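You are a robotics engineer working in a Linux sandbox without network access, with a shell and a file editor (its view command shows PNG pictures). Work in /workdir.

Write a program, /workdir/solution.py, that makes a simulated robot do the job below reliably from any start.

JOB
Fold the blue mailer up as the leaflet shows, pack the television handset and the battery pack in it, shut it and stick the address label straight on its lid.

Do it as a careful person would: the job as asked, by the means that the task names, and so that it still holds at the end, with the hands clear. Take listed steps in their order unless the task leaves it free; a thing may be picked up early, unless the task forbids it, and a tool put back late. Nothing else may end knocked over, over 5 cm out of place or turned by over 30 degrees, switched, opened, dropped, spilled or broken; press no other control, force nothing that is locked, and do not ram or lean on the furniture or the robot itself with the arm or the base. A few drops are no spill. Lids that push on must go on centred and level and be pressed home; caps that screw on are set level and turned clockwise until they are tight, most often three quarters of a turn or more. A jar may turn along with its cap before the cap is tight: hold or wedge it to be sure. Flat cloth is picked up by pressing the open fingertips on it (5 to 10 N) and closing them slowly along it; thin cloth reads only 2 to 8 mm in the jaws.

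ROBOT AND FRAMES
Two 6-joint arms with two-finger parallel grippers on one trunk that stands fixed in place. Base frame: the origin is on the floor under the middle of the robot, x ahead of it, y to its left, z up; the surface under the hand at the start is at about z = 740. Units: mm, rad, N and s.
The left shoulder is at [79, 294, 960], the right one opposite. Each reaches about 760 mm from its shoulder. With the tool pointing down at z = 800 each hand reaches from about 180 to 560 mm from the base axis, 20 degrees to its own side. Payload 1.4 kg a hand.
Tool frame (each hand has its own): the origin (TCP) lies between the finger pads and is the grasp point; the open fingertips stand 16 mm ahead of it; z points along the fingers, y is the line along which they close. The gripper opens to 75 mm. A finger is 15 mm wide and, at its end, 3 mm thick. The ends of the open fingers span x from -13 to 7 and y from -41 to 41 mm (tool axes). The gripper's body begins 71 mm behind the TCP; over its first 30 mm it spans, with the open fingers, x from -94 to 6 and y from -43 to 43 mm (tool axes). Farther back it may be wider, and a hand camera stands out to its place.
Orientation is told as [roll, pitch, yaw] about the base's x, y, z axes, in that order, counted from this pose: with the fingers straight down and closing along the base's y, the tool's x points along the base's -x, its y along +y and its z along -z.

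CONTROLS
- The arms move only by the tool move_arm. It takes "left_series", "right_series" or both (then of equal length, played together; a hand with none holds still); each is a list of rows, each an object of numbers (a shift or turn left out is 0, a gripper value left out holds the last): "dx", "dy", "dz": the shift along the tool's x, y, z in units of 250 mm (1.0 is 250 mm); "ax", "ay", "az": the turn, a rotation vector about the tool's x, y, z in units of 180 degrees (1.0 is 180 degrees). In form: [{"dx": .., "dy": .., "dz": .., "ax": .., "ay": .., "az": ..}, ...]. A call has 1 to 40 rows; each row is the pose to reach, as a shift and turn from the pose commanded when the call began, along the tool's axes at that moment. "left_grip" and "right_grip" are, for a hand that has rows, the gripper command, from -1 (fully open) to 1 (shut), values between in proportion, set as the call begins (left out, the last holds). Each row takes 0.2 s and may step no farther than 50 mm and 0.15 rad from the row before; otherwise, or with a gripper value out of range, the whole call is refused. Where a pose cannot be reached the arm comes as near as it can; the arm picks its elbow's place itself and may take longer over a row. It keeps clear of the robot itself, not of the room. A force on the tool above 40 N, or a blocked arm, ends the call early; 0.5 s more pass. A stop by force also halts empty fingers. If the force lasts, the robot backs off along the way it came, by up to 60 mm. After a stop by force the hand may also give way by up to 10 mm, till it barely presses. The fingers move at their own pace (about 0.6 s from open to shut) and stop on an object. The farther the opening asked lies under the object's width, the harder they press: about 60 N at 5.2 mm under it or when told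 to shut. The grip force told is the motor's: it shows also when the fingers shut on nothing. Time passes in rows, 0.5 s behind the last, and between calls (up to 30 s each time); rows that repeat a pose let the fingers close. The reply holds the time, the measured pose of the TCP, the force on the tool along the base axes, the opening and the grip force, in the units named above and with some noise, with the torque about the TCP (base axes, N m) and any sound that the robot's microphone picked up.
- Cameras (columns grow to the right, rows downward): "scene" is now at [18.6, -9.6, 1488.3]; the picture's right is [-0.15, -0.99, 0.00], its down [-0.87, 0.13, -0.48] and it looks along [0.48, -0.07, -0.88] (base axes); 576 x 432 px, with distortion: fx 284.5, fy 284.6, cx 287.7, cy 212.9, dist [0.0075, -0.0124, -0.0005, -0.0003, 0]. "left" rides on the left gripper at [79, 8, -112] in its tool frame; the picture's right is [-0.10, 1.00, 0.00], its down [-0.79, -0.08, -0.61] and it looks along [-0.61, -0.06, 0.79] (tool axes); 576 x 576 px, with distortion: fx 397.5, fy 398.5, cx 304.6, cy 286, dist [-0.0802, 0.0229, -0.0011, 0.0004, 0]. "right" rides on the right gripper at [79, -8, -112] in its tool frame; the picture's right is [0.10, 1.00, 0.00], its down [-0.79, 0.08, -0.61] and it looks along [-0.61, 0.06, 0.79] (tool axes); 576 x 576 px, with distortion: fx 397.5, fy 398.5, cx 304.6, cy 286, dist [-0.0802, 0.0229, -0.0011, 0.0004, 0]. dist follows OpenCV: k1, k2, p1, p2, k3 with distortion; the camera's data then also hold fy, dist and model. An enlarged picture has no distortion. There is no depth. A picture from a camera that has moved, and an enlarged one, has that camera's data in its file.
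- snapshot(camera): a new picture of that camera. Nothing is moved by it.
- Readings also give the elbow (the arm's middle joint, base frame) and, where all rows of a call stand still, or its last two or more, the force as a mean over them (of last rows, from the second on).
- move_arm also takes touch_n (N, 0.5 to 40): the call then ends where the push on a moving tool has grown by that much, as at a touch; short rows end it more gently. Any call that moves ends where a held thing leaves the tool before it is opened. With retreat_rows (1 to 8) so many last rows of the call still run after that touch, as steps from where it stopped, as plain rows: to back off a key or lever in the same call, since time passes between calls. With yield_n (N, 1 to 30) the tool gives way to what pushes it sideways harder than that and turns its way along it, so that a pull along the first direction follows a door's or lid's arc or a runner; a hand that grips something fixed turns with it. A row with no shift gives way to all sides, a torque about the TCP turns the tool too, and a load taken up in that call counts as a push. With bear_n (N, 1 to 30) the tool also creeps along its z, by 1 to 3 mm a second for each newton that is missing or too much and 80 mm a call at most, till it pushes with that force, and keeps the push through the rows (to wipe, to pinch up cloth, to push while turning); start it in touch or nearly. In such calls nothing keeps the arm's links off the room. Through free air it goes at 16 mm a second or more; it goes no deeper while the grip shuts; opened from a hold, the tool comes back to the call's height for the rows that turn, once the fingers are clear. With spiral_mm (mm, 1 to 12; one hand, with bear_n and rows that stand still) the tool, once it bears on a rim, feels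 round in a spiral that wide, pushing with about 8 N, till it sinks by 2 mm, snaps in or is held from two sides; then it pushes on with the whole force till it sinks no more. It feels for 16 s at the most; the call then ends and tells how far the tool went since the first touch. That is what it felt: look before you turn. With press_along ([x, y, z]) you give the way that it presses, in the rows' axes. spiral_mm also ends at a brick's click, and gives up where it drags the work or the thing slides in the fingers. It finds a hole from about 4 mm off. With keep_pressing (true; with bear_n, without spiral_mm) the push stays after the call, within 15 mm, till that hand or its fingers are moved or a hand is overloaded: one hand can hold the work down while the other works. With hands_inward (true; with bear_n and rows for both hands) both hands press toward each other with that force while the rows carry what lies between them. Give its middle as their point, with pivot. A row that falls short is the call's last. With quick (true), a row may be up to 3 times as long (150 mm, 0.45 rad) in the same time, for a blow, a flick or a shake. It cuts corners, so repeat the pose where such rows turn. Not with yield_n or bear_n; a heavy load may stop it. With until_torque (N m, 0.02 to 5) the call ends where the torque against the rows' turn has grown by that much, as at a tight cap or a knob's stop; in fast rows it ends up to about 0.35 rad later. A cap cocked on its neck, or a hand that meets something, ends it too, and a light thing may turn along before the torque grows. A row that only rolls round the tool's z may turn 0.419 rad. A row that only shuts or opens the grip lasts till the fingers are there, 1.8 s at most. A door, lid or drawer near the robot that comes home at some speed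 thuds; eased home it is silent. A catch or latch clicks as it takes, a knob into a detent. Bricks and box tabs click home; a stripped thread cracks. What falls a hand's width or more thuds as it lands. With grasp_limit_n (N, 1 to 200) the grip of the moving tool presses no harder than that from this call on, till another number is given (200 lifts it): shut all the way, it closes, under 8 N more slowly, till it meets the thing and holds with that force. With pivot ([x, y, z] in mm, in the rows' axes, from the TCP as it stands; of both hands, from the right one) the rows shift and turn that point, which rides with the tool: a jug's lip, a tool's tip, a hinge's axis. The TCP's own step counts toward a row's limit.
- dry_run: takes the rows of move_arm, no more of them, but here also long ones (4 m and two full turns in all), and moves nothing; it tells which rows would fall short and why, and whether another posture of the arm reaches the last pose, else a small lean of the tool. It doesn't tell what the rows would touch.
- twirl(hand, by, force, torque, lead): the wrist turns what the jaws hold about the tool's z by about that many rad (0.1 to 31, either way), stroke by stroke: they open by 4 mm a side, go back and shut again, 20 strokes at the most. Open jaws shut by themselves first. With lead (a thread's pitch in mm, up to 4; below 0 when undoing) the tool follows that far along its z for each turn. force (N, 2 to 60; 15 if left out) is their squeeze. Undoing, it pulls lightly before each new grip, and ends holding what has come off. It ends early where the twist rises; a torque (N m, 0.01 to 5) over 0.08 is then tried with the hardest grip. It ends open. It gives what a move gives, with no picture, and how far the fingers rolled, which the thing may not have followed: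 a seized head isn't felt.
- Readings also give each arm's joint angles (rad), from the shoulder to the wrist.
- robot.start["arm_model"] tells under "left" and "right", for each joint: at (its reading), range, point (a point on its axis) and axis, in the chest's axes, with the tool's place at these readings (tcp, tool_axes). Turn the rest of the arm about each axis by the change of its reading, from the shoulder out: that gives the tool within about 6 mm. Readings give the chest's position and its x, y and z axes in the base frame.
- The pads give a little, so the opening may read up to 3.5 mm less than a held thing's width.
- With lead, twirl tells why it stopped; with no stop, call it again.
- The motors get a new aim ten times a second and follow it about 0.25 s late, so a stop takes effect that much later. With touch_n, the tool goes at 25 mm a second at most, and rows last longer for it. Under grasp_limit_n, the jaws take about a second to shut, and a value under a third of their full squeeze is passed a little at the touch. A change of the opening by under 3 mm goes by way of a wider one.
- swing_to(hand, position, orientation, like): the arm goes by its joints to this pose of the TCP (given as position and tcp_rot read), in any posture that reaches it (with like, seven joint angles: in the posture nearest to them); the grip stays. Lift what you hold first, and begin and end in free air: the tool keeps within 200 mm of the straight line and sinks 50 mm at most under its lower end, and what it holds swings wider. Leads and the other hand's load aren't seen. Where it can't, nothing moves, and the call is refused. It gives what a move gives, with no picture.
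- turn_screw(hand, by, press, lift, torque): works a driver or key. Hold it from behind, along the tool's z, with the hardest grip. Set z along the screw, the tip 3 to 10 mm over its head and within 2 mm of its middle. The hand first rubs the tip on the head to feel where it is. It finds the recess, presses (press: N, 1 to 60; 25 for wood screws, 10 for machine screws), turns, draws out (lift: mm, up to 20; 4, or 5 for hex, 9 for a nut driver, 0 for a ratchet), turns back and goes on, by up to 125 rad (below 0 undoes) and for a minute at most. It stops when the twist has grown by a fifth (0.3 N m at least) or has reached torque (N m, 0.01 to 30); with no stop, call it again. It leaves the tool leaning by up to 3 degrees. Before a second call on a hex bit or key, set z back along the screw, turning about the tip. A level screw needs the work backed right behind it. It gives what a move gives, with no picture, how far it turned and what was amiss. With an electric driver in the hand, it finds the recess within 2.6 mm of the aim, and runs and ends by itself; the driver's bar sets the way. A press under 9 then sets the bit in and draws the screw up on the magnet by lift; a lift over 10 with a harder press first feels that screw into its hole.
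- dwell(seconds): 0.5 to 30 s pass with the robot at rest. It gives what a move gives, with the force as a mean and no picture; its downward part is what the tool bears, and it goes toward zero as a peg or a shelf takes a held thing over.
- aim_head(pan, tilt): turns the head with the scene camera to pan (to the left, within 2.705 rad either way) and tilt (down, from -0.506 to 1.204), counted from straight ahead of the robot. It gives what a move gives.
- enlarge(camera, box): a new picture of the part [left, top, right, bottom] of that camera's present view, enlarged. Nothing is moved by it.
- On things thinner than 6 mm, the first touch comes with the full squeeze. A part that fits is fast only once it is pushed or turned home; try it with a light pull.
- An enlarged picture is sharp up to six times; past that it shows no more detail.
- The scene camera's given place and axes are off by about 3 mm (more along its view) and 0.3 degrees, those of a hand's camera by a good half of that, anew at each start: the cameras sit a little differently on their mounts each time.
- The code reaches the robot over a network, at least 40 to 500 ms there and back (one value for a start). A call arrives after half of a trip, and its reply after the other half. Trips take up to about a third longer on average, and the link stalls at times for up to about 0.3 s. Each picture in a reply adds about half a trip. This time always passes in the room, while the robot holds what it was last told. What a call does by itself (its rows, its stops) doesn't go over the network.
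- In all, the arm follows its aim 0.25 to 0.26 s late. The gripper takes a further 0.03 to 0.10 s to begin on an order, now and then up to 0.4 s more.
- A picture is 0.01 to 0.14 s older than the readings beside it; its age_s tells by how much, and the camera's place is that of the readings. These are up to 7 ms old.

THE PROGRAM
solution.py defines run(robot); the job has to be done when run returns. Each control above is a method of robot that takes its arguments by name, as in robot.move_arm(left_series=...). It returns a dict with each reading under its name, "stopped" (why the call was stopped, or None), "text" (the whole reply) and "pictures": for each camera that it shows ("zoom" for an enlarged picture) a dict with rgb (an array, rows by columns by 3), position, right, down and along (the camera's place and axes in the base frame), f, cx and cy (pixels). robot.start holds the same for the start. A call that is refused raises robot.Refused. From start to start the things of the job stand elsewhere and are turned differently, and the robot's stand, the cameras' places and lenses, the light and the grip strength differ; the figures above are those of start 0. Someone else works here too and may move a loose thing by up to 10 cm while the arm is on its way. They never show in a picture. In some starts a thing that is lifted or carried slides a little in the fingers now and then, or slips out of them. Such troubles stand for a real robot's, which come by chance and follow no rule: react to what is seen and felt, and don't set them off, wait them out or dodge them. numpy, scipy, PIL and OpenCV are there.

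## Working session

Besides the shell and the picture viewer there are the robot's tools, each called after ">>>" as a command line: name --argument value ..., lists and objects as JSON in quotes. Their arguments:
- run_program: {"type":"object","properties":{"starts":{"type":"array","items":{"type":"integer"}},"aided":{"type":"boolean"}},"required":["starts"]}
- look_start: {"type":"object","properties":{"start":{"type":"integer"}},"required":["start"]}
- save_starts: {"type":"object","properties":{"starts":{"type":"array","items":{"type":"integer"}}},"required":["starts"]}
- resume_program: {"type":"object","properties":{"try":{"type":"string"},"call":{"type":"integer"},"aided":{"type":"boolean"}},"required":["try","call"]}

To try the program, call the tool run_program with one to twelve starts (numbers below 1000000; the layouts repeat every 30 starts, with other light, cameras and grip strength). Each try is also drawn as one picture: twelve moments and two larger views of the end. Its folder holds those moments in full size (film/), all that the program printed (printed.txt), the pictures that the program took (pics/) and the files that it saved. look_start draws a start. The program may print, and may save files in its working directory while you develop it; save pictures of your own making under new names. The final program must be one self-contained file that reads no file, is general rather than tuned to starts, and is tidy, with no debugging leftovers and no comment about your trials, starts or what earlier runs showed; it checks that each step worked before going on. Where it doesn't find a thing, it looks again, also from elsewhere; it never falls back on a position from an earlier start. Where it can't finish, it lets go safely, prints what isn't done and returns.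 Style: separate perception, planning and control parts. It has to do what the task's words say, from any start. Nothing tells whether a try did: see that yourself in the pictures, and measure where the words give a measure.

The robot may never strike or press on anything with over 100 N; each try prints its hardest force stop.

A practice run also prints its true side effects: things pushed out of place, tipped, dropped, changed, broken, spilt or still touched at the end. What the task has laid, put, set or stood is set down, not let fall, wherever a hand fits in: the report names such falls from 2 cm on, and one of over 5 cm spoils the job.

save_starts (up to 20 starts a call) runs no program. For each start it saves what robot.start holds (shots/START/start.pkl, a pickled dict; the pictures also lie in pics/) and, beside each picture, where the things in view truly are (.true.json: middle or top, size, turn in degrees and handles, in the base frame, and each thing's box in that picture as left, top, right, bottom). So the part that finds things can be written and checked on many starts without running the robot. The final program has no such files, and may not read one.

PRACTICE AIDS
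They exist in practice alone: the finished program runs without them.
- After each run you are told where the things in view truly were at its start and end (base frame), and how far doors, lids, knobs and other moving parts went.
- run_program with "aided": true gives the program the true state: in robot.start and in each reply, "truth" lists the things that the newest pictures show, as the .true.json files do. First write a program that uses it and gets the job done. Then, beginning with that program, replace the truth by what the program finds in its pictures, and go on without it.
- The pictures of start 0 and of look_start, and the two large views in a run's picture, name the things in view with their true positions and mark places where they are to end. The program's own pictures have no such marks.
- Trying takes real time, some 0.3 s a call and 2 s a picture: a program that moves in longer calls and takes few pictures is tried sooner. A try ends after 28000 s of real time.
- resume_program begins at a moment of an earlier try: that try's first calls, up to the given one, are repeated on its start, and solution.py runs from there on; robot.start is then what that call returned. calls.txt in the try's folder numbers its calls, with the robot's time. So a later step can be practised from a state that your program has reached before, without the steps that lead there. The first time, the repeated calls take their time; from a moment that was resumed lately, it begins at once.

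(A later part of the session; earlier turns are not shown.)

>>> run_program --starts '[2,4,7,11,17,18]' --aided true

```text
start 2: the program ran to its end; ended at 733 s after 332 calls; force stops 3, the hardest at 40 N; side effects: none; picture: runs/083_start2/film.png
truly, at the start (base frame, mm): blue mailer middle [455.0, -18.0, 741.0], turned -78.0 degrees; television handset middle [390.0, 417.0, 749.0], turned -121.0 degrees; blue mailer inside top [459.0, -17.0, 743.0], turned -78.0 degrees; battery pack middle [581.0, 280.0, 748.0], turned 14.0 degrees; address label middle [475.0, -355.0, 815.0], turned -59.0 degrees; blue mailer front wall middle [373.0, -36.0, 741.0], turned to 0.0 degrees (shut 90.0, open 0.0); blue mailer right front ear middle [399.0, -152.0, 741.0], turned to -0.0 degrees (shut 90.0, open 0.0); blue mailer right outer wall middle [483.0, -144.0, 741.0], turned to -0.0 degrees (shut 90.0, open 0.0); blue mailer left front ear middle [349.0, 80.0, 741.0], turned to -0.0 degrees (shut 90.0, open 0.0); blue mailer right wall top middle [490.0, -177.0, 741.0], turned to 0.0 degrees (shut 90.0, open 0.0); blue mailer left inner wall middle [414.0, 174.0, 741.0], turned to 0.0 degrees (shut 90.0, open 0.0); blue mailer left wall top middle [421.0, 141.0, 741.0], turned to 0.0 degrees (shut 90.0, open 0.0); blue mailer left outer wall middle [428.0, 108.0, 741.0], turned to -0.0 degrees (shut 90.0, open 0.0); blue mailer right inner wall middle [497.0, -210.0, 741.0], turned to 0.0 degrees (shut 90.0, open 0.0); blue mailer back wall middle [538.0, 0.0, 741.0], turned to -0.0 degrees (shut 90.0, open 0.0); blue mailer right back ear middle [562.0, -116.0, 741.0], turned to 0.0 degrees (shut 90.0, open 0.0)
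truly, at the end (base frame, mm): blue mailer middle [373.0, 124.0, 741.0], turned -92.0 degrees; television handset middle [390.0, 418.0, 749.0], turned -121.0 degrees; blue mailer inside top [377.0, 124.0, 743.0], turned -92.0 degrees; battery pack middle [462.0, 376.0, 748.0], turned 0.0 degrees; address label middle [475.0, -355.0, 815.0], turned -59.0 degrees; blue mailer left inner wall middle [379.0, 320.0, 743.0], turned to -0.1 degrees (shut 90.0, open 0.0); blue mailer left wall top middle [378.0, 287.0, 742.0], turned to 0.4 degrees (shut 90.0, open 0.0); blue mailer left front ear middle [341.0, 227.0, 773.0], turned to 72.0 degrees (shut 90.0, open 0.0); blue mailer left outer wall middle [377.0, 253.0, 742.0], turned to 0.5 degrees (shut 90.0, open 0.0); blue mailer left lid wing middle [472.0, 230.0, 843.0], turned to -1.1 degrees (shut 90.0, open 0.0); blue mailer left back ear middle [410.0, 220.0, 773.0], turned to 83.2 degrees (shut 90.0, open 0.0); blue mailer right wall top middle [370.0, 29.0, 803.0], turned to 75.6 degrees (shut 90.0, open 0.0); blue mailer right lid wing middle [459.0, 13.0, 847.0], turned to 17.7 degrees (shut 90.0, open 0.0); blue mailer right outer wall middle [370.0, 26.0, 772.0], turned to 89.7 degrees (shut 90.0, open 0.0); blue mailer right front ear middle [335.0, 30.0, 774.0], turned to 89.7 degrees (shut 90.0, open 0.0); blue mailer right inner wall middle [370.0, 33.0, 774.0], turned to 103.6 degrees (shut 90.0, open 0.0)
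truly, parts that move: blue mailer front wall turns from 90 (shut) to 0 (open) degrees: 0 at the start, -0.3 to 139.4 on the way, 82.2 at the end; blue mailer right front ear turns from 90 (shut) to 0 (open) degrees: -0 at the start, -9.4 to 149.8 on the way, 89.7 at the end; blue mailer right outer wall turns from 90 (shut) to 0 (open) degrees: -0 at the start, -0.1 to 91 on the way, 89.7 at the end; blue mailer left front ear turns from 90 (shut) to 0 (open) degrees: -0 at the start, -9.4 to 149.9 on the way, 72 at the end; blue mailer right wall top turns from 90 (shut) to 0 (open) degrees: 0 at the start, 0 to 86 on the way, 75.6 at the end; blue mailer left inner wall turns from 90 (shut) to 0 (open) degrees: 0 at the start, -0.1 to 0 on the way, -0.1 at the end; blue mailer left wall top turns from 90 (shut) to 0 (open) degrees: 0 at the start, 0 to 1.1 on the way, 0.4 at the end; blue mailer left outer wall turns from 90 (shut) to 0 (open) degrees: -0 at the start, -0.1 to 0.6 on the way, 0.5 at the end
ck flat 65
ck 77 77
ck 93 93
ck 118 118
ck 134 134
ck 151 151
ck 164 164
ck 192 192
ck 231 231
Trying to roll the right wall: stopped in row 2 (left hand): the force on the tool passed its limit at 40 N (the readings are from after the stop); the commanded pose is now the measured one.
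ck 258 258
Trying to roll the right wall: an edge of the card keeps slipping off the finger.
ck 285 285
Trying to roll the right wall: stopped in row 19 (left hand): the force on the tool passed its limit at 40 N (the readings are from after the stop); the commanded pose is now the measured one.
ck 295 295
Trying to roll the right wall: an edge of the card keeps slipping off the finger.
ck 322 322
Trying to roll the right wall: stopped in row 19 (left hand): the force on the tool passed its limit at 40 N (the readings are from after the stop); the commanded pose is now the measured one.
ck 332 332
EXC Setback('could not roll the right wall')

start 4: the program ran to its end; ended at 1273 s after 530 calls; force stops 4, the hardest at 40 N; side effects: none; picture: runs/083_start4/film.png
truly, at the start (base frame, mm): blue mailer middle [416.0, -128.0, 742.0], turned 134.0 degrees; television handset middle [252.0, 123.0, 749.0], turned -55.0 degrees; blue mailer inside top [413.0, -131.0, 743.0], turned 134.0 degrees; battery pack middle [431.0, 110.0, 748.0], turned 4.0 degrees; address label middle [372.0, -452.0, 815.0], turned -86.0 degrees; blue mailer right inner wall middle [279.0, 13.0, 742.0], turned to 0.0 degrees (shut 90.0, open 0.0); blue mailer right wall top middle [302.0, -11.0, 742.0], turned to 0.0 degrees (shut 90.0, open 0.0); blue mailer lid middle [295.0, -245.0, 742.0], turned to 0.0 degrees (shut 90.0, open 0.0); blue mailer left lid wing middle [371.0, -324.0, 742.0], turned to -0.0 degrees (shut 90.0, open 0.0); blue mailer right outer wall middle [326.0, -36.0, 742.0], turned to -0.0 degrees (shut 90.0, open 0.0); blue mailer tuck flap middle [238.0, -300.0, 742.0], turned to 0.0 degrees (shut 90.0, open 0.0); blue mailer back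 wall middle [355.0, -187.0, 742.0], turned to -0.0 degrees (shut 90.0, open 0.0); blue mailer right front ear middle [393.0, 15.0, 742.0], turned to -0.0 degrees (shut 90.0, open 0.0); blue mailer right back ear middle [273.0, -101.0, 742.0], turned to -0.0 degrees (shut 90.0, open 0.0); blue mailer left back ear middle [439.0, -272.0, 742.0], turned to -0.0 degrees (shut 90.0, open 0.0); blue mailer right lid wing middle [219.0, -167.0, 742.0], turned to -0.0 degrees (shut 90.0, open 0.0)
truly, at the end (base frame, mm): blue mailer middle [423.0, 65.0, 741.0], turned -91.0 degrees; television handset middle [345.0, 380.0, 749.0], turned 0.0 degrees; blue mailer inside top [427.0, 65.0, 743.0], turned -91.0 degrees; battery pack middle [481.0, 380.0, 748.0], turned 1.0 degrees; address label middle [372.0, -452.0, 815.0], turned -86.0 degrees; blue mailer right wall top middle [421.0, -70.0, 794.0], turned to 38.9 degrees (shut 90.0, open 0.0); blue mailer left inner wall middle [427.0, 261.0, 742.0], turned to -0.0 degrees (shut 90.0, open 0.0); blue mailer right inner wall middle [421.0, -41.0, 804.0], turned to 73.8 degrees (shut 90.0, open 0.0); blue mailer left wall top middle [426.0, 228.0, 742.0], turned to 0.6 degrees (shut 90.0, open 0.0); blue mailer right outer wall middle [421.0, -52.0, 766.0], turned to 52.6 degrees (shut 90.0, open 0.0); blue mailer left front ear middle [389.0, 162.0, 774.0], turned to 87.4 degrees (shut 90.0, open 0.0); blue mailer right lid wing middle [514.0, -45.0, 846.0], turned to 19.3 degrees (shut 90.0, open 0.0); blue mailer left outer wall middle [426.0, 194.0, 742.0], turned to 0.2 degrees (shut 90.0, open 0.0); blue mailer right front ear middle [385.0, -31.0, 774.0], turned to 86.0 degrees (shut 90.0, open 0.0); blue mailer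 left lid wing middle [524.0, 172.0, 842.0], turned to 0.3 degrees (shut 90.0, open 0.0); blue mailer left back ear middle [460.0, 160.0, 774.0], turned to 88.5 degrees (shut 90.0, open 0.0)
truly, parts that move: blue mailer right inner wall turns from 90 (shut) to 0 (open) degrees: 0 at the start, 0 to 123.3 on the way, 73.8 at the end; blue mailer right wall top turns from 90 (shut) to 0 (open) degrees: 0 at the start, 0 to 74 on the way, 38.9 at the end; blue mailer lid turns from 90 (shut) to 0 (open) degrees: 0 at the start, -59.1 to 7.4 on the way, -31.6 at the end; blue mailer left lid wing turns from 90 (shut) to 0 (open) degrees: -0 at the start, -0 to 0.7 on the way, 0.3 at the end; blue mailer right outer wall turns from 90 (shut) to 0 (open) degrees: -0 at the start, -0.2 to 92.5 on the way, 52.6 at the end; blue mailer tuck flap turns from 90 (shut) to 0 (open) degrees: 0 at the start, 0 to 0.7 on the way, 0.5 at the end; blue mailer back wall turns from 90 (shut) to 0 (open) degrees: -0 at the start, -0 to 145 on the way, 80.7 at the end; blue mailer right front ear turns from 90 (shut) to 0 (open) degrees: -0 at the start, -0 to 149.2 on the way, 86 at the end
Trying again: stopped in row 11 (left hand): the force on the tool passed its limit at 40 N (the readings are from after the stop); the commanded pose is now the measured one.
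ck flat 124
ck 136 136
ck 152 152
Trying to fold the back wall: stopped in row 1 (left hand): the force on the tool passed its limit at 40 N (the readings are from after the stop); the commanded pose is now the measured one.
ck 177 177
ck 194 194
Trying to fold the front wall: stopped in row 28 (left hand): the force on the tool passed its limit at 40 N (the readings are from after the stop); the commanded pose is now the measured one.
ck 210 210
ck 236 236
ck 249 249
Trying to fold the left ears: the left hand does not reach [489. 242. 850.].
ck 268 268
Trying to fold the left ears: the left hand does not reach [504. 226. 815.].
ck 278 278
Trying to slide the blank: stopped in row 17 (right hand): the force on the tool passed its limit at 40 N (the readings are from after the stop); the commanded pose is now the measured one.
ck 312 312
ck 325 325
ck 345 345
ck 373 373
Trying to roll the right wall: a side wall's tabs did not click home.
ck 411 411
Trying to roll the right wall: stopped in row 7 (right hand): the arm was blocked; the commanded pose is now the measured one.
ck 442 442
Trying to roll the right wall: a side wall's tabs did not click home.
ck 476 476
Trying to roll the right wall: stopped in row 13 (right hand): the arm was blocked; the commanded pose is now the measured one.
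ck 497 497
Trying to roll the right wall: a side wall's tabs did not click home.
ck 530 530
EXC Setback('could not roll the right wall')

start 7: the program ran to its end; ended at 656 s after 297 calls; force stops 0; side effects: none; picture: runs/083_start7/film.png
truly, at the start (base frame, mm): blue mailer middle [387.0, -64.0, 741.0], turned -100.0 degrees; television handset middle [358.0, 300.0, 749.0], turned 136.0 degrees; blue mailer inside top [391.0, -65.0, 743.0], turned -100.0 degrees; battery pack middle [279.0, 124.0, 748.0], turned 176.0 degrees; address label middle [358.0, -464.0, 815.0], turned -115.0 degrees; blue mailer right front ear middle [285.0, -167.0, 741.0], turned to -0.0 degrees (shut 90.0, open 0.0); blue mailer right outer wall middle [365.0, -191.0, 741.0], turned to -0.0 degrees (shut 90.0, open 0.0); blue mailer front wall middle [304.0, -50.0, 741.0], turned to 0.0 degrees (shut 90.0, open 0.0); blue mailer right wall top middle [359.0, -225.0, 741.0], turned to 0.0 degrees (shut 90.0, open 0.0); blue mailer right inner wall middle [353.0, -257.0, 741.0], turned to 0.0 degrees (shut 90.0, open 0.0); blue mailer right back ear middle [448.0, -196.0, 741.0], turned to 0.0 degrees (shut 90.0, open 0.0); blue mailer left front ear middle [326.0, 67.0, 741.0], turned to -0.0 degrees (shut 90.0, open 0.0); blue mailer back wall middle [470.0, -79.0, 741.0], turned to -0.0 degrees (shut 90.0, open 0.0); blue mailer left outer wall middle [409.0, 63.0, 741.0], turned to -0.0 degrees (shut 90.0, open 0.0); blue mailer left wall top middle [415.0, 96.0, 741.0], turned to 0.0 degrees (shut 90.0, open 0.0); blue mailer left inner wall middle [421.0, 129.0, 741.0], turned to 0.0 degrees (shut 90.0, open 0.0)
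truly, at the end (base frame, mm): blue mailer middle [410.0, 74.0, 741.0], turned -91.0 degrees; television handset middle [331.0, 379.0, 749.0], turned -177.0 degrees; blue mailer inside top [414.0, 74.0, 743.0], turned -91.0 degrees; battery pack middle [464.0, 383.0, 748.0], turned -179.0 degrees; address label middle [358.0, -464.0, 815.0], turned -115.0 degrees; blue mailer right inner wall middle [405.0, -122.0, 742.0], turned to -0.1 degrees (shut 90.0, open 0.0); blue mailer left inner wall middle [415.0, 270.0, 742.0], turned to -0.0 degrees (shut 90.0, open 0.0); blue mailer right wall top middle [406.0, -89.0, 742.0], turned to 0.5 degrees (shut 90.0, open 0.0); blue mailer left wall top middle [414.0, 237.0, 742.0], turned to 0.8 degrees (shut 90.0, open 0.0); blue mailer right front ear middle [366.0, -21.0, 777.0], turned to 89.1 degrees (shut 90.0, open 0.0); blue mailer right outer wall middle [407.0, -55.0, 742.0], turned to 0.1 degrees (shut 90.0, open 0.0); blue mailer left front ear middle [371.0, 170.0, 777.0], turned to 89.2 degrees (shut 90.0, open 0.0); blue mailer left outer wall middle [413.0, 203.0, 742.0], turned to 0.0 degrees (shut 90.0, open 0.0); blue mailer right back ear middle [455.0, -18.0, 778.0], turned to 101.6 degrees (shut 90.0, open 0.0); blue mailer left back ear middle [459.0, 168.0, 778.0], turned to 87.7 degrees (shut 90.0, open 0.0); blue mailer right lid wing middle [528.0, -29.0, 837.0], turned to 55.7 degrees (shut 90.0, open 0.0)
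truly, parts that move: blue mailer right front ear turns from 90 (shut) to 0 (open) degrees: -0 at the start, -9.6 to 149.8 on the way, 89.1 at the end; blue mailer right outer wall turns from 90 (shut) to 0 (open) degrees: -0 at the start, -0.3 to 0.8 on the way, 0.1 at the end; blue mailer front wall turns from 90 (shut) to 0 (open) degrees: 0 at the start, 0 to 139.5 on the way, 70.4 at the end; blue mailer right wall top turns from 90 (shut) to 0 (open) degrees: 0 at the start, 0 to 0.7 on the way, 0.5 at the end; blue mailer right inner wall turns from 90 (shut) to 0 (open) degrees: 0 at the start, -0.1 to 0 on the way, -0.1 at the end; blue mailer right back ear turns from 90 (shut) to 0 (open) degrees: 0 at the start, -24 to 169.2 on the way, 101.6 at the end; blue mailer left front ear turns from 90 (shut) to 0 (open) degrees: -0 at the start, -9.6 to 150.2 on the way, 89.2 at the end; blue mailer back wall turns from 90 (shut) to 0 (open) degrees: -0 at the start, -0 to 145 on the way, 61.4 at the end
ck flat 78
ck 90 90
ck 106 106
ck 135 135
ck 151 151
ck 168 168
ck 181 181
ck 209 209
ck 237 237
ck 263 263
ck 280 280
ck 297 297
EXC Setback('could not fold the back wall')

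start 11: the program ran to its end; ended at 57 s after 58 calls; force stops 0; side effects: none; picture: runs/083_start11/film.png
truly, at the start (base frame, mm): blue mailer middle [263.0, -158.0, 741.0], turned -75.0 degrees; television handset middle [308.0, 177.0, 749.0], turned -165.0 degrees; blue mailer inside top [267.0, -156.0, 743.0], turned -75.0 degrees; battery pack middle [457.0, 99.0, 748.0], turned -8.0 degrees; address label middle [383.0, -522.0, 815.0], turned -57.0 degrees; blue mailer left wall top middle [220.0, 0.0, 741.0], turned to 0.0 degrees (shut 90.0, open 0.0); blue mailer left back ear middle [311.0, -21.0, 741.0], turned to 0.0 degrees (shut 90.0, open 0.0); blue mailer left inner wall middle [211.0, 32.0, 741.0], turned to 0.0 degrees (shut 90.0, open 0.0); blue mailer left outer wall middle [229.0, -33.0, 741.0], turned to -0.0 degrees (shut 90.0, open 0.0); blue mailer right outer wall middle [297.0, -282.0, 741.0], turned to -0.0 degrees (shut 90.0, open 0.0); blue mailer right wall top middle [306.0, -315.0, 741.0], turned to 0.0 degrees (shut 90.0, open 0.0); blue mailer right front ear middle [214.0, -294.0, 741.0], turned to -0.0 degrees (shut 90.0, open 0.0); blue mailer right inner wall middle [315.0, -347.0, 741.0], turned to 0.0 degrees (shut 90.0, open 0.0); blue mailer left lid wing middle [396.0, -8.0, 741.0], turned to 0.0 degrees (shut 90.0, open 0.0); blue mailer right back ear middle [374.0, -250.0, 741.0], turned to 0.0 degrees (shut 90.0, open 0.0); blue mailer left front ear middle [151.0, -65.0, 741.0], turned to -0.0 degrees (shut 90.0, open 0.0)
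truly, at the end (base frame, mm): blue mailer middle [263.0, -158.0, 741.0], turned -75.0 degrees; television handset middle [240.0, 194.0, 749.0], turned -167.0 degrees; blue mailer inside top [267.0, -156.0, 743.0], turned -75.0 degrees; battery pack middle [457.0, 99.0, 748.0], turned -8.0 degrees; address label middle [383.0, -522.0, 815.0], turned -57.0 degrees; blue mailer right front ear middle [214.0, -294.0, 741.0], turned to -0.0 degrees (shut 90.0, open 0.0); blue mailer right wall top middle [306.0, -315.0, 741.0], turned to 0.0 degrees (shut 90.0, open 0.0); blue mailer right outer wall middle [297.0, -282.0, 741.0], turned to -0.0 degrees (shut 90.0, open 0.0); blue mailer right inner wall middle [315.0, -347.0, 741.0], turned to 0.0 degrees (shut 90.0, open 0.0); blue mailer right back ear middle [374.0, -250.0, 741.0], turned to 0.0 degrees (shut 90.0, open 0.0); blue mailer front wall middle [182.0, -180.0, 741.0], turned to -0.0 degrees (shut 90.0, open 0.0); label feeder middle [416.0, -500.0, 777.0], turned -57.0 degrees; blue mailer back wall middle [344.0, -135.0, 741.0], turned to -0.0 degrees (shut 90.0, open 0.0); blue mailer right lid wing middle [454.0, -219.0, 741.0], turned to 0.0 degrees (shut 90.0, open 0.0); blue mailer lid middle [424.0, -113.0, 741.0], turned to -0.0 degrees (shut 90.0, open 0.0); blue mailer left front ear middle [151.0, -65.0, 741.0], turned to -0.0 degrees (shut 90.0, open 0.0)
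truly, parts that move: blue mailer left wall top turns from 90 (shut) to 0 (open) degrees: 0 at the start, 0 to 0 on the way, 0 at the end; blue mailer left back ear turns from 90 (shut) to 0 (open) degrees: 0 at the start, 0 to 0 on the way, 0 at the end; blue mailer left inner wall turns from 90 (shut) to 0 (open) degrees: 0 at the start, 0 to 0 on the way, 0 at the end; blue mailer left outer wall turns from 90 (shut) to 0 (open) degrees: -0 at the start, -0 to -0 on the way, -0 at the end; blue mailer right outer wall turns from 90 (shut) to 0 (open) degrees: -0 at the start, -0 to -0 on the way, -0 at the end; blue mailer right wall top turns from 90 (shut) to 0 (open) degrees: 0 at the start, 0 to 0 on the way, 0 at the end; blue mailer right front ear turns from 90 (shut) to 0 (open) degrees: -0 at the start, -0 to -0 on the way, -0 at the end; blue mailer right inner wall turns from 90 (shut) to 0 (open) degrees: 0 at the start, 0 to 0 on the way, 0 at the end
Trying again: the television handset is out of reach.
Trying again: the television handset is out of reach.
Trying again: the television handset is out of reach.
Trying again: the television handset is out of reach.
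EXC Setback('the television handset is out of reach')

start 17: the program ran to its end; ended at 1183 s after 526 calls; force stops 0; side effects: none; picture: runs/083_start17/film.png
truly, at the start (base frame, mm): blue mailer middle [448.0, -77.0, 741.0], turned 113.0 degrees; television handset middle [393.0, 498.0, 749.0], turned 137.0 degrees; blue mailer inside top [444.0, -79.0, 743.0], turned 113.0 degrees; battery pack middle [385.0, 361.0, 748.0], turned -93.0 degrees; address label middle [388.0, -365.0, 815.0], turned -69.0 degrees; blue mailer lid middle [293.0, -142.0, 741.0], turned to -0.0 degrees (shut 90.0, open 0.0); blue mailer back wall middle [370.0, -110.0, 741.0], turned to -0.0 degrees (shut 90.0, open 0.0); blue mailer right inner wall middle [372.0, 104.0, 741.0], turned to 0.0 degrees (shut 90.0, open 0.0); blue mailer right lid wing middle [251.0, -41.0, 741.0], turned to 0.0 degrees (shut 90.0, open 0.0); blue mailer right back ear middle [325.0, 0.0, 741.0], turned to 0.0 degrees (shut 90.0, open 0.0); blue mailer right wall top middle [385.0, 73.0, 741.0], turned to 0.0 degrees (shut 90.0, open 0.0); blue mailer tuck flap middle [220.0, -172.0, 741.0], turned to -0.0 degrees (shut 90.0, open 0.0); blue mailer left lid wing middle [335.0, -243.0, 741.0], turned to 0.0 degrees (shut 90.0, open 0.0); blue mailer right outer wall middle [398.0, 42.0, 741.0], turned to -0.0 degrees (shut 90.0, open 0.0); blue mailer left back ear middle [417.0, -219.0, 741.0], turned to 0.0 degrees (shut 90.0, open 0.0); blue mailer right front ear middle [479.0, 64.0, 741.0], turned to -0.0 degrees (shut 90.0, open 0.0)
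truly, at the end (base frame, mm): blue mailer middle [403.0, 80.0, 741.0], turned -92.0 degrees; television handset middle [393.0, 498.0, 749.0], turned 137.0 degrees; blue mailer inside top [407.0, 80.0, 743.0], turned -92.0 degrees; battery pack middle [313.0, 384.0, 748.0], turned -90.0 degrees; address label middle [388.0, -365.0, 815.0], turned -69.0 degrees; blue mailer right wall top middle [398.0, -56.0, 793.0], turned to 38.8 degrees (shut 90.0, open 0.0); blue mailer right inner wall middle [399.0, -27.0, 805.0], turned to 72.4 degrees (shut 90.0, open 0.0); blue mailer left inner wall middle [410.0, 276.0, 742.0], turned to 0.1 degrees (shut 90.0, open 0.0); blue mailer right outer wall middle [399.0, -37.0, 766.0], turned to 52.0 degrees (shut 90.0, open 0.0); blue mailer left wall top middle [409.0, 243.0, 742.0], turned to 0.6 degrees (shut 90.0, open 0.0); blue mailer right front ear middle [357.0, -14.0, 778.0], turned to 89.5 degrees (shut 90.0, open 0.0); blue mailer left front ear middle [363.0, 180.0, 777.0], turned to 80.5 degrees (shut 90.0, open 0.0); blue mailer right back ear middle [438.0, -17.0, 776.0], turned to 87.8 degrees (shut 90.0, open 0.0); blue mailer right lid wing middle [493.0, -13.0, 853.0], turned to 82.3 degrees (shut 90.0, open 0.0); blue mailer left outer wall middle [408.0, 209.0, 742.0], turned to 0.2 degrees (shut 90.0, open 0.0); blue mailer left back ear middle [445.0, 175.0, 776.0], turned to 86.3 degrees (shut 90.0, open 0.0)
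truly, parts that move: blue mailer lid turns from 90 (shut) to 0 (open) degrees: -0 at the start, -61.3 to 7.4 on the way, -33.6 at the end; blue mailer back wall turns from 90 (shut) to 0 (open) degrees: -0 at the start, -0.2 to 146.5 on the way, 75.9 at the end; blue mailer right inner wall turns from 90 (shut) to 0 (open) degrees: 0 at the start, 0 to 124.2 on the way, 72.4 at the end; blue mailer right lid wing turns from 90 (shut) to 0 (open) degrees: 0 at the start, 0 to 172 on the way, 82.3 at the end; blue mailer right back ear turns from 90 (shut) to 0 (open) degrees: 0 at the start, -27.9 to 148.5 on the way, 87.8 at the end; blue mailer right wall top turns from 90 (shut) to 0 (open) degrees: 0 at the start, 0 to 69.8 on the way, 38.8 at the end; blue mailer tuck flap turns from 90 (shut) to 0 (open) degrees: -0 at the start, -0 to 0.6 on the way, 0.4 at the end; blue mailer left lid wing turns from 90 (shut) to 0 (open) degrees: 0 at the start, 0 to 0.4 on the way, 0.2 at the end
Trying again: the blank does not follow the hands.
ck flat 150
ck 162 162
ck 178 178
ck 215 215
ck 231 231
ck 248 248
ck 261 261
ck 289 289
Trying to fold the right ears: stopped in row 7 (right hand): the held thing left the tool; the commanded pose is now the measured one.
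ck 316 316
ck 354 354
Trying to roll the right wall: a side wall's tabs did not click home.
ck 394 394
Trying to roll the right wall: a side wall's tabs did not click home.
ck 415 415
Trying to roll the right wall: stopped in row 16 (right hand): the arm was blocked; the commanded pose is now the measured one.
ck 435 435
Trying to roll the right wall: stopped in row 16 (right hand): the arm was blocked; the commanded pose is now the measured one.
ck 455 455
Trying to roll the right wall: stopped in row 16 (right hand): the arm was blocked; the commanded pose is now the measured one.
ck 475 475
ck 492 492
ck 509 509
ck 526 526
EXC Setback('could not fold the back wall')

start 18: the program ran to its end; ended at 1116 s after 511 calls; force stops 0; side effects: none; picture: runs/083_start18/film.png
truly, at the start (base frame, mm): blue mailer middle [432.0, -78.0, 741.0], turned 38.0 degrees; television handset middle [426.0, 359.0, 749.0], turned -77.0 degrees; blue mailer inside top [429.0, -75.0, 743.0], turned 38.0 degrees; battery pack middle [645.0, 282.0, 748.0], turned 160.0 degrees; address label middle [480.0, -360.0, 815.0], turned -54.0 degrees; blue mailer tuck flap middle [281.0, 117.0, 741.0], turned to -0.0 degrees (shut 90.0, open 0.0); blue mailer left outer wall middle [330.0, -157.0, 741.0], turned to -0.0 degrees (shut 90.0, open 0.0); blue mailer left wall top middle [303.0, -178.0, 741.0], turned to 0.0 degrees (shut 90.0, open 0.0); blue mailer left front ear middle [389.0, -216.0, 741.0], turned to -0.0 degrees (shut 90.0, open 0.0); blue mailer lid middle [329.0, 55.0, 741.0], turned to -0.0 degrees (shut 90.0, open 0.0); blue mailer left inner wall middle [277.0, -198.0, 741.0], turned to 0.0 degrees (shut 90.0, open 0.0); blue mailer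 right lid wing middle [415.0, 122.0, 741.0], turned to 0.0 degrees (shut 90.0, open 0.0); blue mailer left back ear middle [287.0, -85.0, 741.0], turned to 0.0 degrees (shut 90.0, open 0.0); blue mailer front wall middle [483.0, -144.0, 741.0], turned to 0.0 degrees (shut 90.0, open 0.0); blue mailer back wall middle [380.0, -11.0, 741.0], turned to -0.0 degrees (shut 90.0, open 0.0); blue mailer left lid wing middle [243.0, -12.0, 741.0], turned to 0.0 degrees (shut 90.0, open 0.0)
truly, at the end (base frame, mm): blue mailer middle [415.0, 37.0, 741.0], turned -106.0 degrees; television handset middle [337.0, 372.0, 749.0], turned 0.0 degrees; blue mailer inside top [419.0, 36.0, 743.0], turned -106.0 degrees; battery pack middle [469.0, 371.0, 748.0], turned 180.0 degrees; address label middle [480.0, -360.0, 815.0], turned -54.0 degrees; blue mailer right wall top middle [376.0, -94.0, 792.0], turned to 47.1 degrees (shut 90.0, open 0.0); blue mailer right inner wall middle [385.0, -66.0, 803.0], turned to 67.1 degrees (shut 90.0, open 0.0); blue mailer left inner wall middle [470.0, 225.0, 753.0], turned to 1.0 degrees (shut 90.0, open 0.0); blue mailer right lid wing middle [498.0, -85.0, 842.0], turned to 71.9 degrees (shut 90.0, open 0.0); blue mailer left front ear middle [402.0, 142.0, 777.0], turned to 85.2 degrees (shut 90.0, open 0.0); blue mailer right outer wall middle [382.0, -76.0, 765.0], turned to 50.4 degrees (shut 90.0, open 0.0); blue mailer right back ear middle [431.0, -69.0, 778.0], turned to 84.8 degrees (shut 90.0, open 0.0); blue mailer left wall top middle [461.0, 193.0, 748.0], turned to 0.9 degrees (shut 90.0, open 0.0); blue mailer left outer wall middle [451.0, 161.0, 745.0], turned to 6.1 degrees (shut 90.0, open 0.0); blue mailer right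 front ear middle [348.0, -42.0, 777.0], turned to 89.2 degrees (shut 90.0, open 0.0); label feeder middle [513.0, -336.0, 777.0], turned -54.0 degrees
truly, parts that move: blue mailer tuck flap turns from 90 (shut) to 0 (open) degrees: -0 at the start, -0.9 to 0.5 on the way, -0.8 at the end; blue mailer left outer wall turns from 90 (shut) to 0 (open) degrees: -0 at the start, -0.1 to 20.9 on the way, 6.1 at the end; blue mailer left wall top turns from 90 (shut) to 0 (open) degrees: 0 at the start, -0.1 to 2.3 on the way, 0.9 at the end; blue mailer left front ear turns from 90 (shut) to 0 (open) degrees: -0 at the start, -8.1 to 149.8 on the way, 85.2 at the end; blue mailer lid turns from 90 (shut) to 0 (open) degrees: -0 at the start, -59.9 to 5.9 on the way, -33 at the end; blue mailer left inner wall turns from 90 (shut) to 0 (open) degrees: 0 at the start, 0 to 1.1 on the way, 1 at the end; blue mailer right lid wing turns from 90 (shut) to 0 (open) degrees: 0 at the start, 0 to 128.3 on the way, 71.9 at the end; blue mailer left back ear turns from 90 (shut) to 0 (open) degrees: 0 at the start, -12.6 to 144.1 on the way, 82.3 at the end
ck flat 110
ck 122 122
ck 138 138
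ck 167 167
ck 183 183
ck 200 200
ck 213 213
ck 241 241
ck 277 277
ck 305 305
Trying to roll the right wall: a side wall's tabs did not click home.
ck 342 342
Trying to roll the right wall: stopped in row 16 (right hand): the arm was blocked; the commanded pose is now the measured one.
ck 362 362
Trying to roll the right wall: a side wall's tabs did not click home.
ck 396 396
Trying to roll the right wall: stopped in row 11 (right hand): the arm was blocked; the commanded pose is now the measured one.
ck 426 426
Trying to roll the right wall: a side wall's tabs did not click home.
ck 460 460
ck 477 477
ck 494 494
ck 511 511
EXC Setback('could not fold the back wall')
```

```bash
cd /workdir; cut -c1-190 runs/083_start18/log.txt | grep -v "^===\|found\|calibration" | sed -n '1,112p'
```

```text
Tue Dec 22 12:54:10 2026
[1] prepare<run t=1 |r[ 352 -176  201] P[-0.  -0.1 -0.1] g75 |l[309 121 201] P[-0.1  0.  -0.2] g75 box(432,-78,38,t0)
[44] slide<square_up t=64 |r[-77  32   4] P[ -1.4   4.7 -10. ] g0 |l[124 172   0] P[ 3.7  0.6 -9.2] g0 box(403,-11,12,t0)
[45] slide<square_up t=65
[46] slide<square_up t=67 |r[-78  33   4] P[ -2.3   5.  -10.2] g0 box(403,-10,12,t0)
[47] slide<square_up t=68 |r[-80  35   3] P[-2.7  4.8 -9.2] g0 |l[122 171   0] P[  2.4  -0.2 -10.4] g0
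[48] slide<square_up t=69 |r[-82  37   3] P[-3.   4.4 -8.8] g0 box(402,-10,12,t0)
[56] slide<square_up t=86 |r[-90 -90   3] P[ -4.9   1.1 -10.6] g0 |l[ 39 107   1] P[  0.2  -4.8 -10.3] g0 box(398,-23,-16,t0)
[57] slide<square_up t=88 |r[-97 -89   3] P[ -5.3   1.  -10.7] g0 |l[ 40 104   1] P[ 0.9 -4.8 -9.8] g0 box(395,-26,-17,t0)
[58] slide<square_up t=89 |r[-100  -89    3] P[ -5.2   0.9 -10.5] g0 |l[ 41 103   1] P[ 1.5 -4.8 -9.4] g0 box(394,-27,-18,t0)
[59] slide<square_up t=90
[60] slide<square_up t=91 |l[ 43 103   1] P[ 2.7 -4.9 -9.1] g0
[68] slide<square_up t=110 |r[-111  -72    4] P[ -4.7   1.  -10.4] g0 |l[-80 195   1] P[-0.5  2.6 -8.9] g0 box(334,47,-59,t0)
[69] slide<square_up t=111
[70] slide<square_up t=112 |r[-113  -73    4] P[ -5.1   0.6 -10.8] g0 |l[-80 193   1] P[-0.7  1.9 -9.5] g0
[78] slide<square_up t=129 |r[  62 -109    4] P[ -3.9  -4.2 -10.9] g0 |l[-129   81    1] P[ 3.4  2.5 -9. ] g0 box(311,65,-82,t0)
[79] slide<square_up t=130 |r[  57 -114    4] P[ -3.9  -4.3 -11.5] g0 |l[-127   81    1] P[ 3.2  2.3 -9.1] g0 box(308,65,-84,t0)
[87] slide<square_up t=146 |r[133 -27   4] P[ -1.9  -4.9 -12.2] g0 |l[-138   10    1] P[-0.6  2.2 -8.9] g0 box(303,68,-86,t0)
[88] slide<square_up t=147 |r[132 -32   4] P[ -2.1  -5.  -12.6] g0 box(301,69,-88,t0)
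bias [-0.7  0.9  0.2]
    television handset [-300.   48.    9.] 88 0 age 0
    battery pack [-294.  180.    8.] -92 0 age 0
    address label [436. 163.  75.] 34 0 age 0
box(301,69,-88,t0) 
Tue Dec 22 12:58:53 2026
--- raise a wing (call 110)
[114] pry<open_wing t=187 |r[136 172  -1] P[-8.4  0.6 -4.1] g0 |l[-70 163  -1] P[  4.9  -0.1 -18.9] g0
[115] pry<open_wing t=192 |r[120 173  40] P[-3.   0.2 -0.4] g0 |l[-72 163  -2] P[  1.7  -0.1 -18.6] g0 Rw=51
[116] open_wing<work_through t=194 |r[157 173  26] P[-0.  -0.2  0.9] g0 box(301,68,-88,t0) Rw=23
## box(301,68,-88,t0) Rw=23?
--- raise the lid (call 122)
[127] raise_lid<work_through t=217 |r[109  50 126] P[-3.9 -4.5 -4.5] g2 B=92 L=-12 Rw=21
[128] raise_lid<work_through t=221
[129] raise_lid<work_through t=222 |r[109  82 123] P[-2.6 -0.8 -1.5] g2 B=69 L=6
## box(301,69,-88,t0) B=45? Rw=24
--- slide the blank (call 138)
[141] slide<shift_to t=244 |r[132 104   2] P[-0.1  4.  -9.9] g0 |l[-124  113    0] P[ 0.4  4.1 -9.2] g0 box(407,70,-89,t0) Rw=24
[142] slide<shift_to t=245 box(407,70,-90,t0)
[143] slide<shift_to t=246 |l[-123  113    1] P[ 0.3  3.1 -8.9] g0
[144] slide<shift_to t=248 |r[131 103   2] P[-0.1  2.3 -9.8] g0
[145] slide<shift_to t=249
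## box(408,70,-89,t0) B=45? Rw=24
--- fold the back wall (call 150)
[155] fold_back_wall<work_through t=270 |r[108  -4  99] P[ -2.1  -3.6 -11.2] g2 |l[ 12 -34   0] P[  0.1   2.8 -17.8] g0 box(408,70,-89,t0) B=140 L=-52 Rbe=-9 Rw=18
[158] fold_back_wall<work_through t=286 |r[107  50 118] P[-1.3 -1.5 -2.7] g2 B=113 L=-49 Rw=19
## box(408,70,-89,t0) B=80? L=-31? Rbe=-9? Rw=20 Lbe=-9
--- fold the front wall (call 167)
   NEAR {'left trunk': (4, 21)}
[169] prop_front_wall<fold_front_wall t=305 |r[ 34 136  76] P[ 0.2 -0.4 -0.2] g0 box(411,70,-89,t18) B=73 L=-31 Rbe=-8 Rw=20 Lbe=-8
[170] prop_front_wall<fold_front_wall t=308 |l[ -17 -106    2] P[ 0.1  0.1 -1.2] g0 box(411,70,-89,t17)
[171] prop_front_wall<fold_front_wall t=310 |r[ 34  82 102] P[ 0.1 -0.5  0.9] g0 box(409,70,-90,t12) B=72
[173] fold_front_wall<work_through t=316 |r[14 10 -1] P[  0.   -0.2 -19.1] g0 |l[ -17 -104    2] P[-0.1  3.   0. ] g0 box(409,71,-90,t0) F=21
   NEAR {'arms': (7, 24, '5[-20,-16,-60]>5[-114,85,-103]')}
[174] fold_front_wall<work_through t=323 |r[14  7 -1] P[ -0.   -1.8 -19. ] g0 |l[-19 -25  29] P[ 0.3  4.6 -4.5] g0 F=137 Rfe=-4 Lfe=-4
[177] fold_front_wall<work_through t=338 |l[-12 -76  41] P[-0.2 -0.9  2. ] g0 box(410,71,-90,t0) F=82
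## box(409,70,-90,t0) F=82? B=72? L=-31? Rbe=-8 Rw=20 Lbe=-8
--- fold the back wall (call 183)
[188] fold_back_wall<work_through t=362 |r[108  -4  96] P[-2.1 -3.1 -9.2] g2 |l[ 12 -34   1] P[  0.1   3.  -18.4] g0 box(409,70,-90,t0) F=73 B=144 L=-58 Rbe=-20 Rw=19
[191] fold_back_wall<work_through t=377 |r[108  54 120] P[-1.2 -0.7 -2. ] g2 box(409,71,-90,t0) B=108 L=-42 Rbe=-13
## box(409,71,-90,t0) F=72? B=82? L=-32? Rbe=-13? Rw=19 Lbe=-13
--- fold the front wall (call 200)
[203] fold_front_wall<work_through t=401 |r[16  3  1] P[ -0.4   0.  -19.8] g0 F=72 B=82 L=-32 Lbe=-13
[204] fold_front_wall<work_through t=406 |r[17  0 -1] P[ -0.2  -1.5 -19.4] g0 |l[-22 -29  27] P[ 0.4  3.5 -3.4] g0 F=136 Rfe=-3 Lfe=-3
[207] fold_front_wall<work_through t=421 |l[-12 -81  41] P[-0.4 -1.   1.1] g0 box(410,71,-90,t0) F=82
## box(410,71,-90,t0) F=82? B=82? L=-32? Rbe=-13 Rw=19 Lbe=-13?
--- fold the left ears (call 213)
[225] nudge_back_ear<fold_ears t=472 |l[-103   26   21] P[ 4.  -2.5 -1.5] g18 box(391,71,-83,t1) Rbe=-12 Lfe=89 Lbe=11
[226] nudge_back_ear<fold_ears t=475 |l[-162   37   21] P[ 0.5  0.5 -0.5] g18 box(390,71,-83,t0) Lbe=10
## box(397,71,-85,t0) F=83? B=82? L=-31? Rbe=-9? Rw=18 Lfe=89 Lbe=86
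--- slide the blank (call 241)
[244] slide<shift_to t=524 |r[131  -2   2] P[  0.3   2.  -10.3] g0 |l[-125   23    1] P[ 0.6  4.1 -8.9] g0 box(417,70,-91,t0) Rbe=-9 Rw=18 Lbe=84
## box(419,70,-91,t0) F=83? B=82? L=-31? Rbe=-9 Rw=18 Lfe=89 Lbe=82
--- fold the right ears (call 249)
[261] nudge_back_ear<fold_ears t=572 |r[106  25  20] P[-6.  -1.5 -2.5] g18 box(399,68,-99,t0) Rfe=90 Rbe=6 Lbe=82
[262] nudge_back_ear<fold_ears t=575 |r[162  37  19] P[-0.8  0.6 -0.3] g18 |l[-140  -16    0] P[ -0.3  -0.2 -11.8] g0 box(393,68,-101,t0) Rbe=5
   NEAR {'right joint': (7, 24)}
## box(402,86,-95,t0) F=83? B=93? L=-45? Rfe=90? Rbe=28 Rw=74 Lfe=89 Lbe=82
--- slide the blank (call 277)
[280] slide<shift_to t=623 |r[145  13   2] P[  1.9   4.2 -10. ] g0 |l[-107   -8    0] P[ 3.7  1.1 -8.7] g0 box(416,71,-91,t0) Rbe=28 Rw=69 Lfe=91 Lbe=83
## box(416,71,-91,t0) F=83? B=93? L=-45? Rfe=90 Rbe=28 Rw=69 Lfe=89 Lbe=83
--- fold the right ears (call 285)
[289] nudge_back_ear<fold_ears t=641 |r[95 13 20] P[-1.3 -0.2 -0.8] g0 Rbe=89 Lfe=89
[290] nudge_back_ear<fold_ears t=643 |r[162  36  19] P[-0.7  0.8 -0.1] g0 Rbe=46
## box(417,71,-91,t0) F=82? B=82? L=-35? Rfe=90 Rbe=88 Rw=58 Lfe=89 Lbe=83
--- roll the right wall (call 305)
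[309] pry<roll_side_wall t=696 |r[223  -1  -2] P[-8.4  0.4 -4.1] g0 |l[-46  -4   0] P[  4.9   0.  -18.8] g0 box(417,71,-91,t0) Rbe=88
[310] pry<roll_side_wall t=701 |r[196   0  66] P[-2.4  0.4 -2.1] g0 |l[-47  -4   0] P[  1.7  -0.  -18.7] g0 Ro=12 Rt=28 Ri=18
[311] insist<roll_side_wall t=705 |r[163   0  13] P[-4.7  0.1 -2.5] g0 Ro=9 Rt=40 Ri=14
[312] insist<roll_side_wall t=708 |r[95  2 75] P[-1.  -0.3 -0.3] g0 Rbe=90 Ro=90 Rt=18 Ri=6
[313] insist<roll_side_wall t=710 |r[73  2 55] P[-1.8  0.3 -2.1] g56 Rfe=99 Rbe=99 Ro=92 Rt=71 Ri=15
[314] insist<roll_side_wall t=712 |r[76  2 50] P[-1.3  0.3 -4.1] g50 Rt=80 Ri=24
[315] insist<roll_side_wall t=713 |r[76  2 42] P[-0.3  0.3 -3.6] g45 Rfe=98 Rbe=98 Rw=66 Ro=91 Ri=40
[316] insist<roll_side_wall t=715 |r[81  3 41] P[-1.   0.7 -6.4] g35 Rfe=96 Rbe=96 Rw=73 Rt=81 Ri=51
[317] insist<roll_side_wall t=716 |r[86  4 40] P[-1.   0.4 -7. ] g33 Rfe=92 Rbe=92 Rw=75 Ro=89 Ri=58
[318] insist<lock_tabs t=718 Rfe=91 Rbe=91 Rw=74
[319] insist<lock_tabs t=720 |r[87  6 38] P[-0.4 -0.2 -8.8] g34 Rfe=89 Rbe=89 Rw=71 Ro=88 Ri=59
[320] insist<lock_tabs t=724 |r[99 30 17] P[ -1.8  -2.7 -15.1] g34 Rw=46 Ro=89 Rt=77 Ri=93
[321] insist<lock_tabs t=726 |r[98 30 20] P[-1.6 -4.  -2. ] g34 Rw=47
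[322] insist<lock_tabs t=727 Rw=49 Rt=76 Ri=94
[323] insist<lock_tabs t=728 |r[94 24 27] P[-0.6 -3.6 -1.2] g33 box(417,70,-91,t0) B=83 Rw=58 Rt=74 Ri=89
[324] insist<lock_tabs t=730 |r[91 22 28] P[-0.4 -2.7 -3.9] g33 Rw=60 Ro=88 Ri=84
[325] insist<lock_tabs t=734 |r[99 27 18] P[ -1.9  -2.2 -16. ] g33 B=84 Rw=48 Ro=89 Rt=76 Ri=94
[326] insist<lock_tabs t=736 |r[98 28 21] P[-1.7 -3.6 -2.5] g33
[327] insist<lock_tabs t=737 B=83 Rw=49 Rt=75 Ri=96
[328] insist<lock_tabs t=738 |r[95 23 27] P[-0.7 -3.5 -1.5] g32 box(416,70,-91,t0) B=84 Rw=59 Rt=74 Ri=90
[329] insist<lock_tabs t=740 |r[92 22 28] P[-0.5 -2.8 -3.9] g32 Rw=61 Rt=73 Ri=86
[330] insist<lock_tabs t=744 |r[100  29  14] P[ -1.5  -2.4 -19.5] g32 B=85 Rw=47 Rt=75 Ri=96
[331] insist<lock_tabs t=746 |r[92 29 21] P[-0.8 -3.3 -2.2] g17 B=82 Rw=65 Rt=73 Ri=100
[332] insist<lock_tabs t=748 |r[90 23 21] P[-0.6 -2.3 -2.9] g22 B=81 Rt=69 Ri=97
!!! setback a side wall's tabs did not click home
[335] insist<recover t=754 |r[ 89  28 128] P[-0.3  0.3 -1.8] g36 box(417,70,-91,t0) B=77 Rbe=88 Rw=72 Rt=47 Ri=58
[336] insist<recover t=756 |l[-45  -2  81] P[ 0.   0.1 -0. ] g14
```

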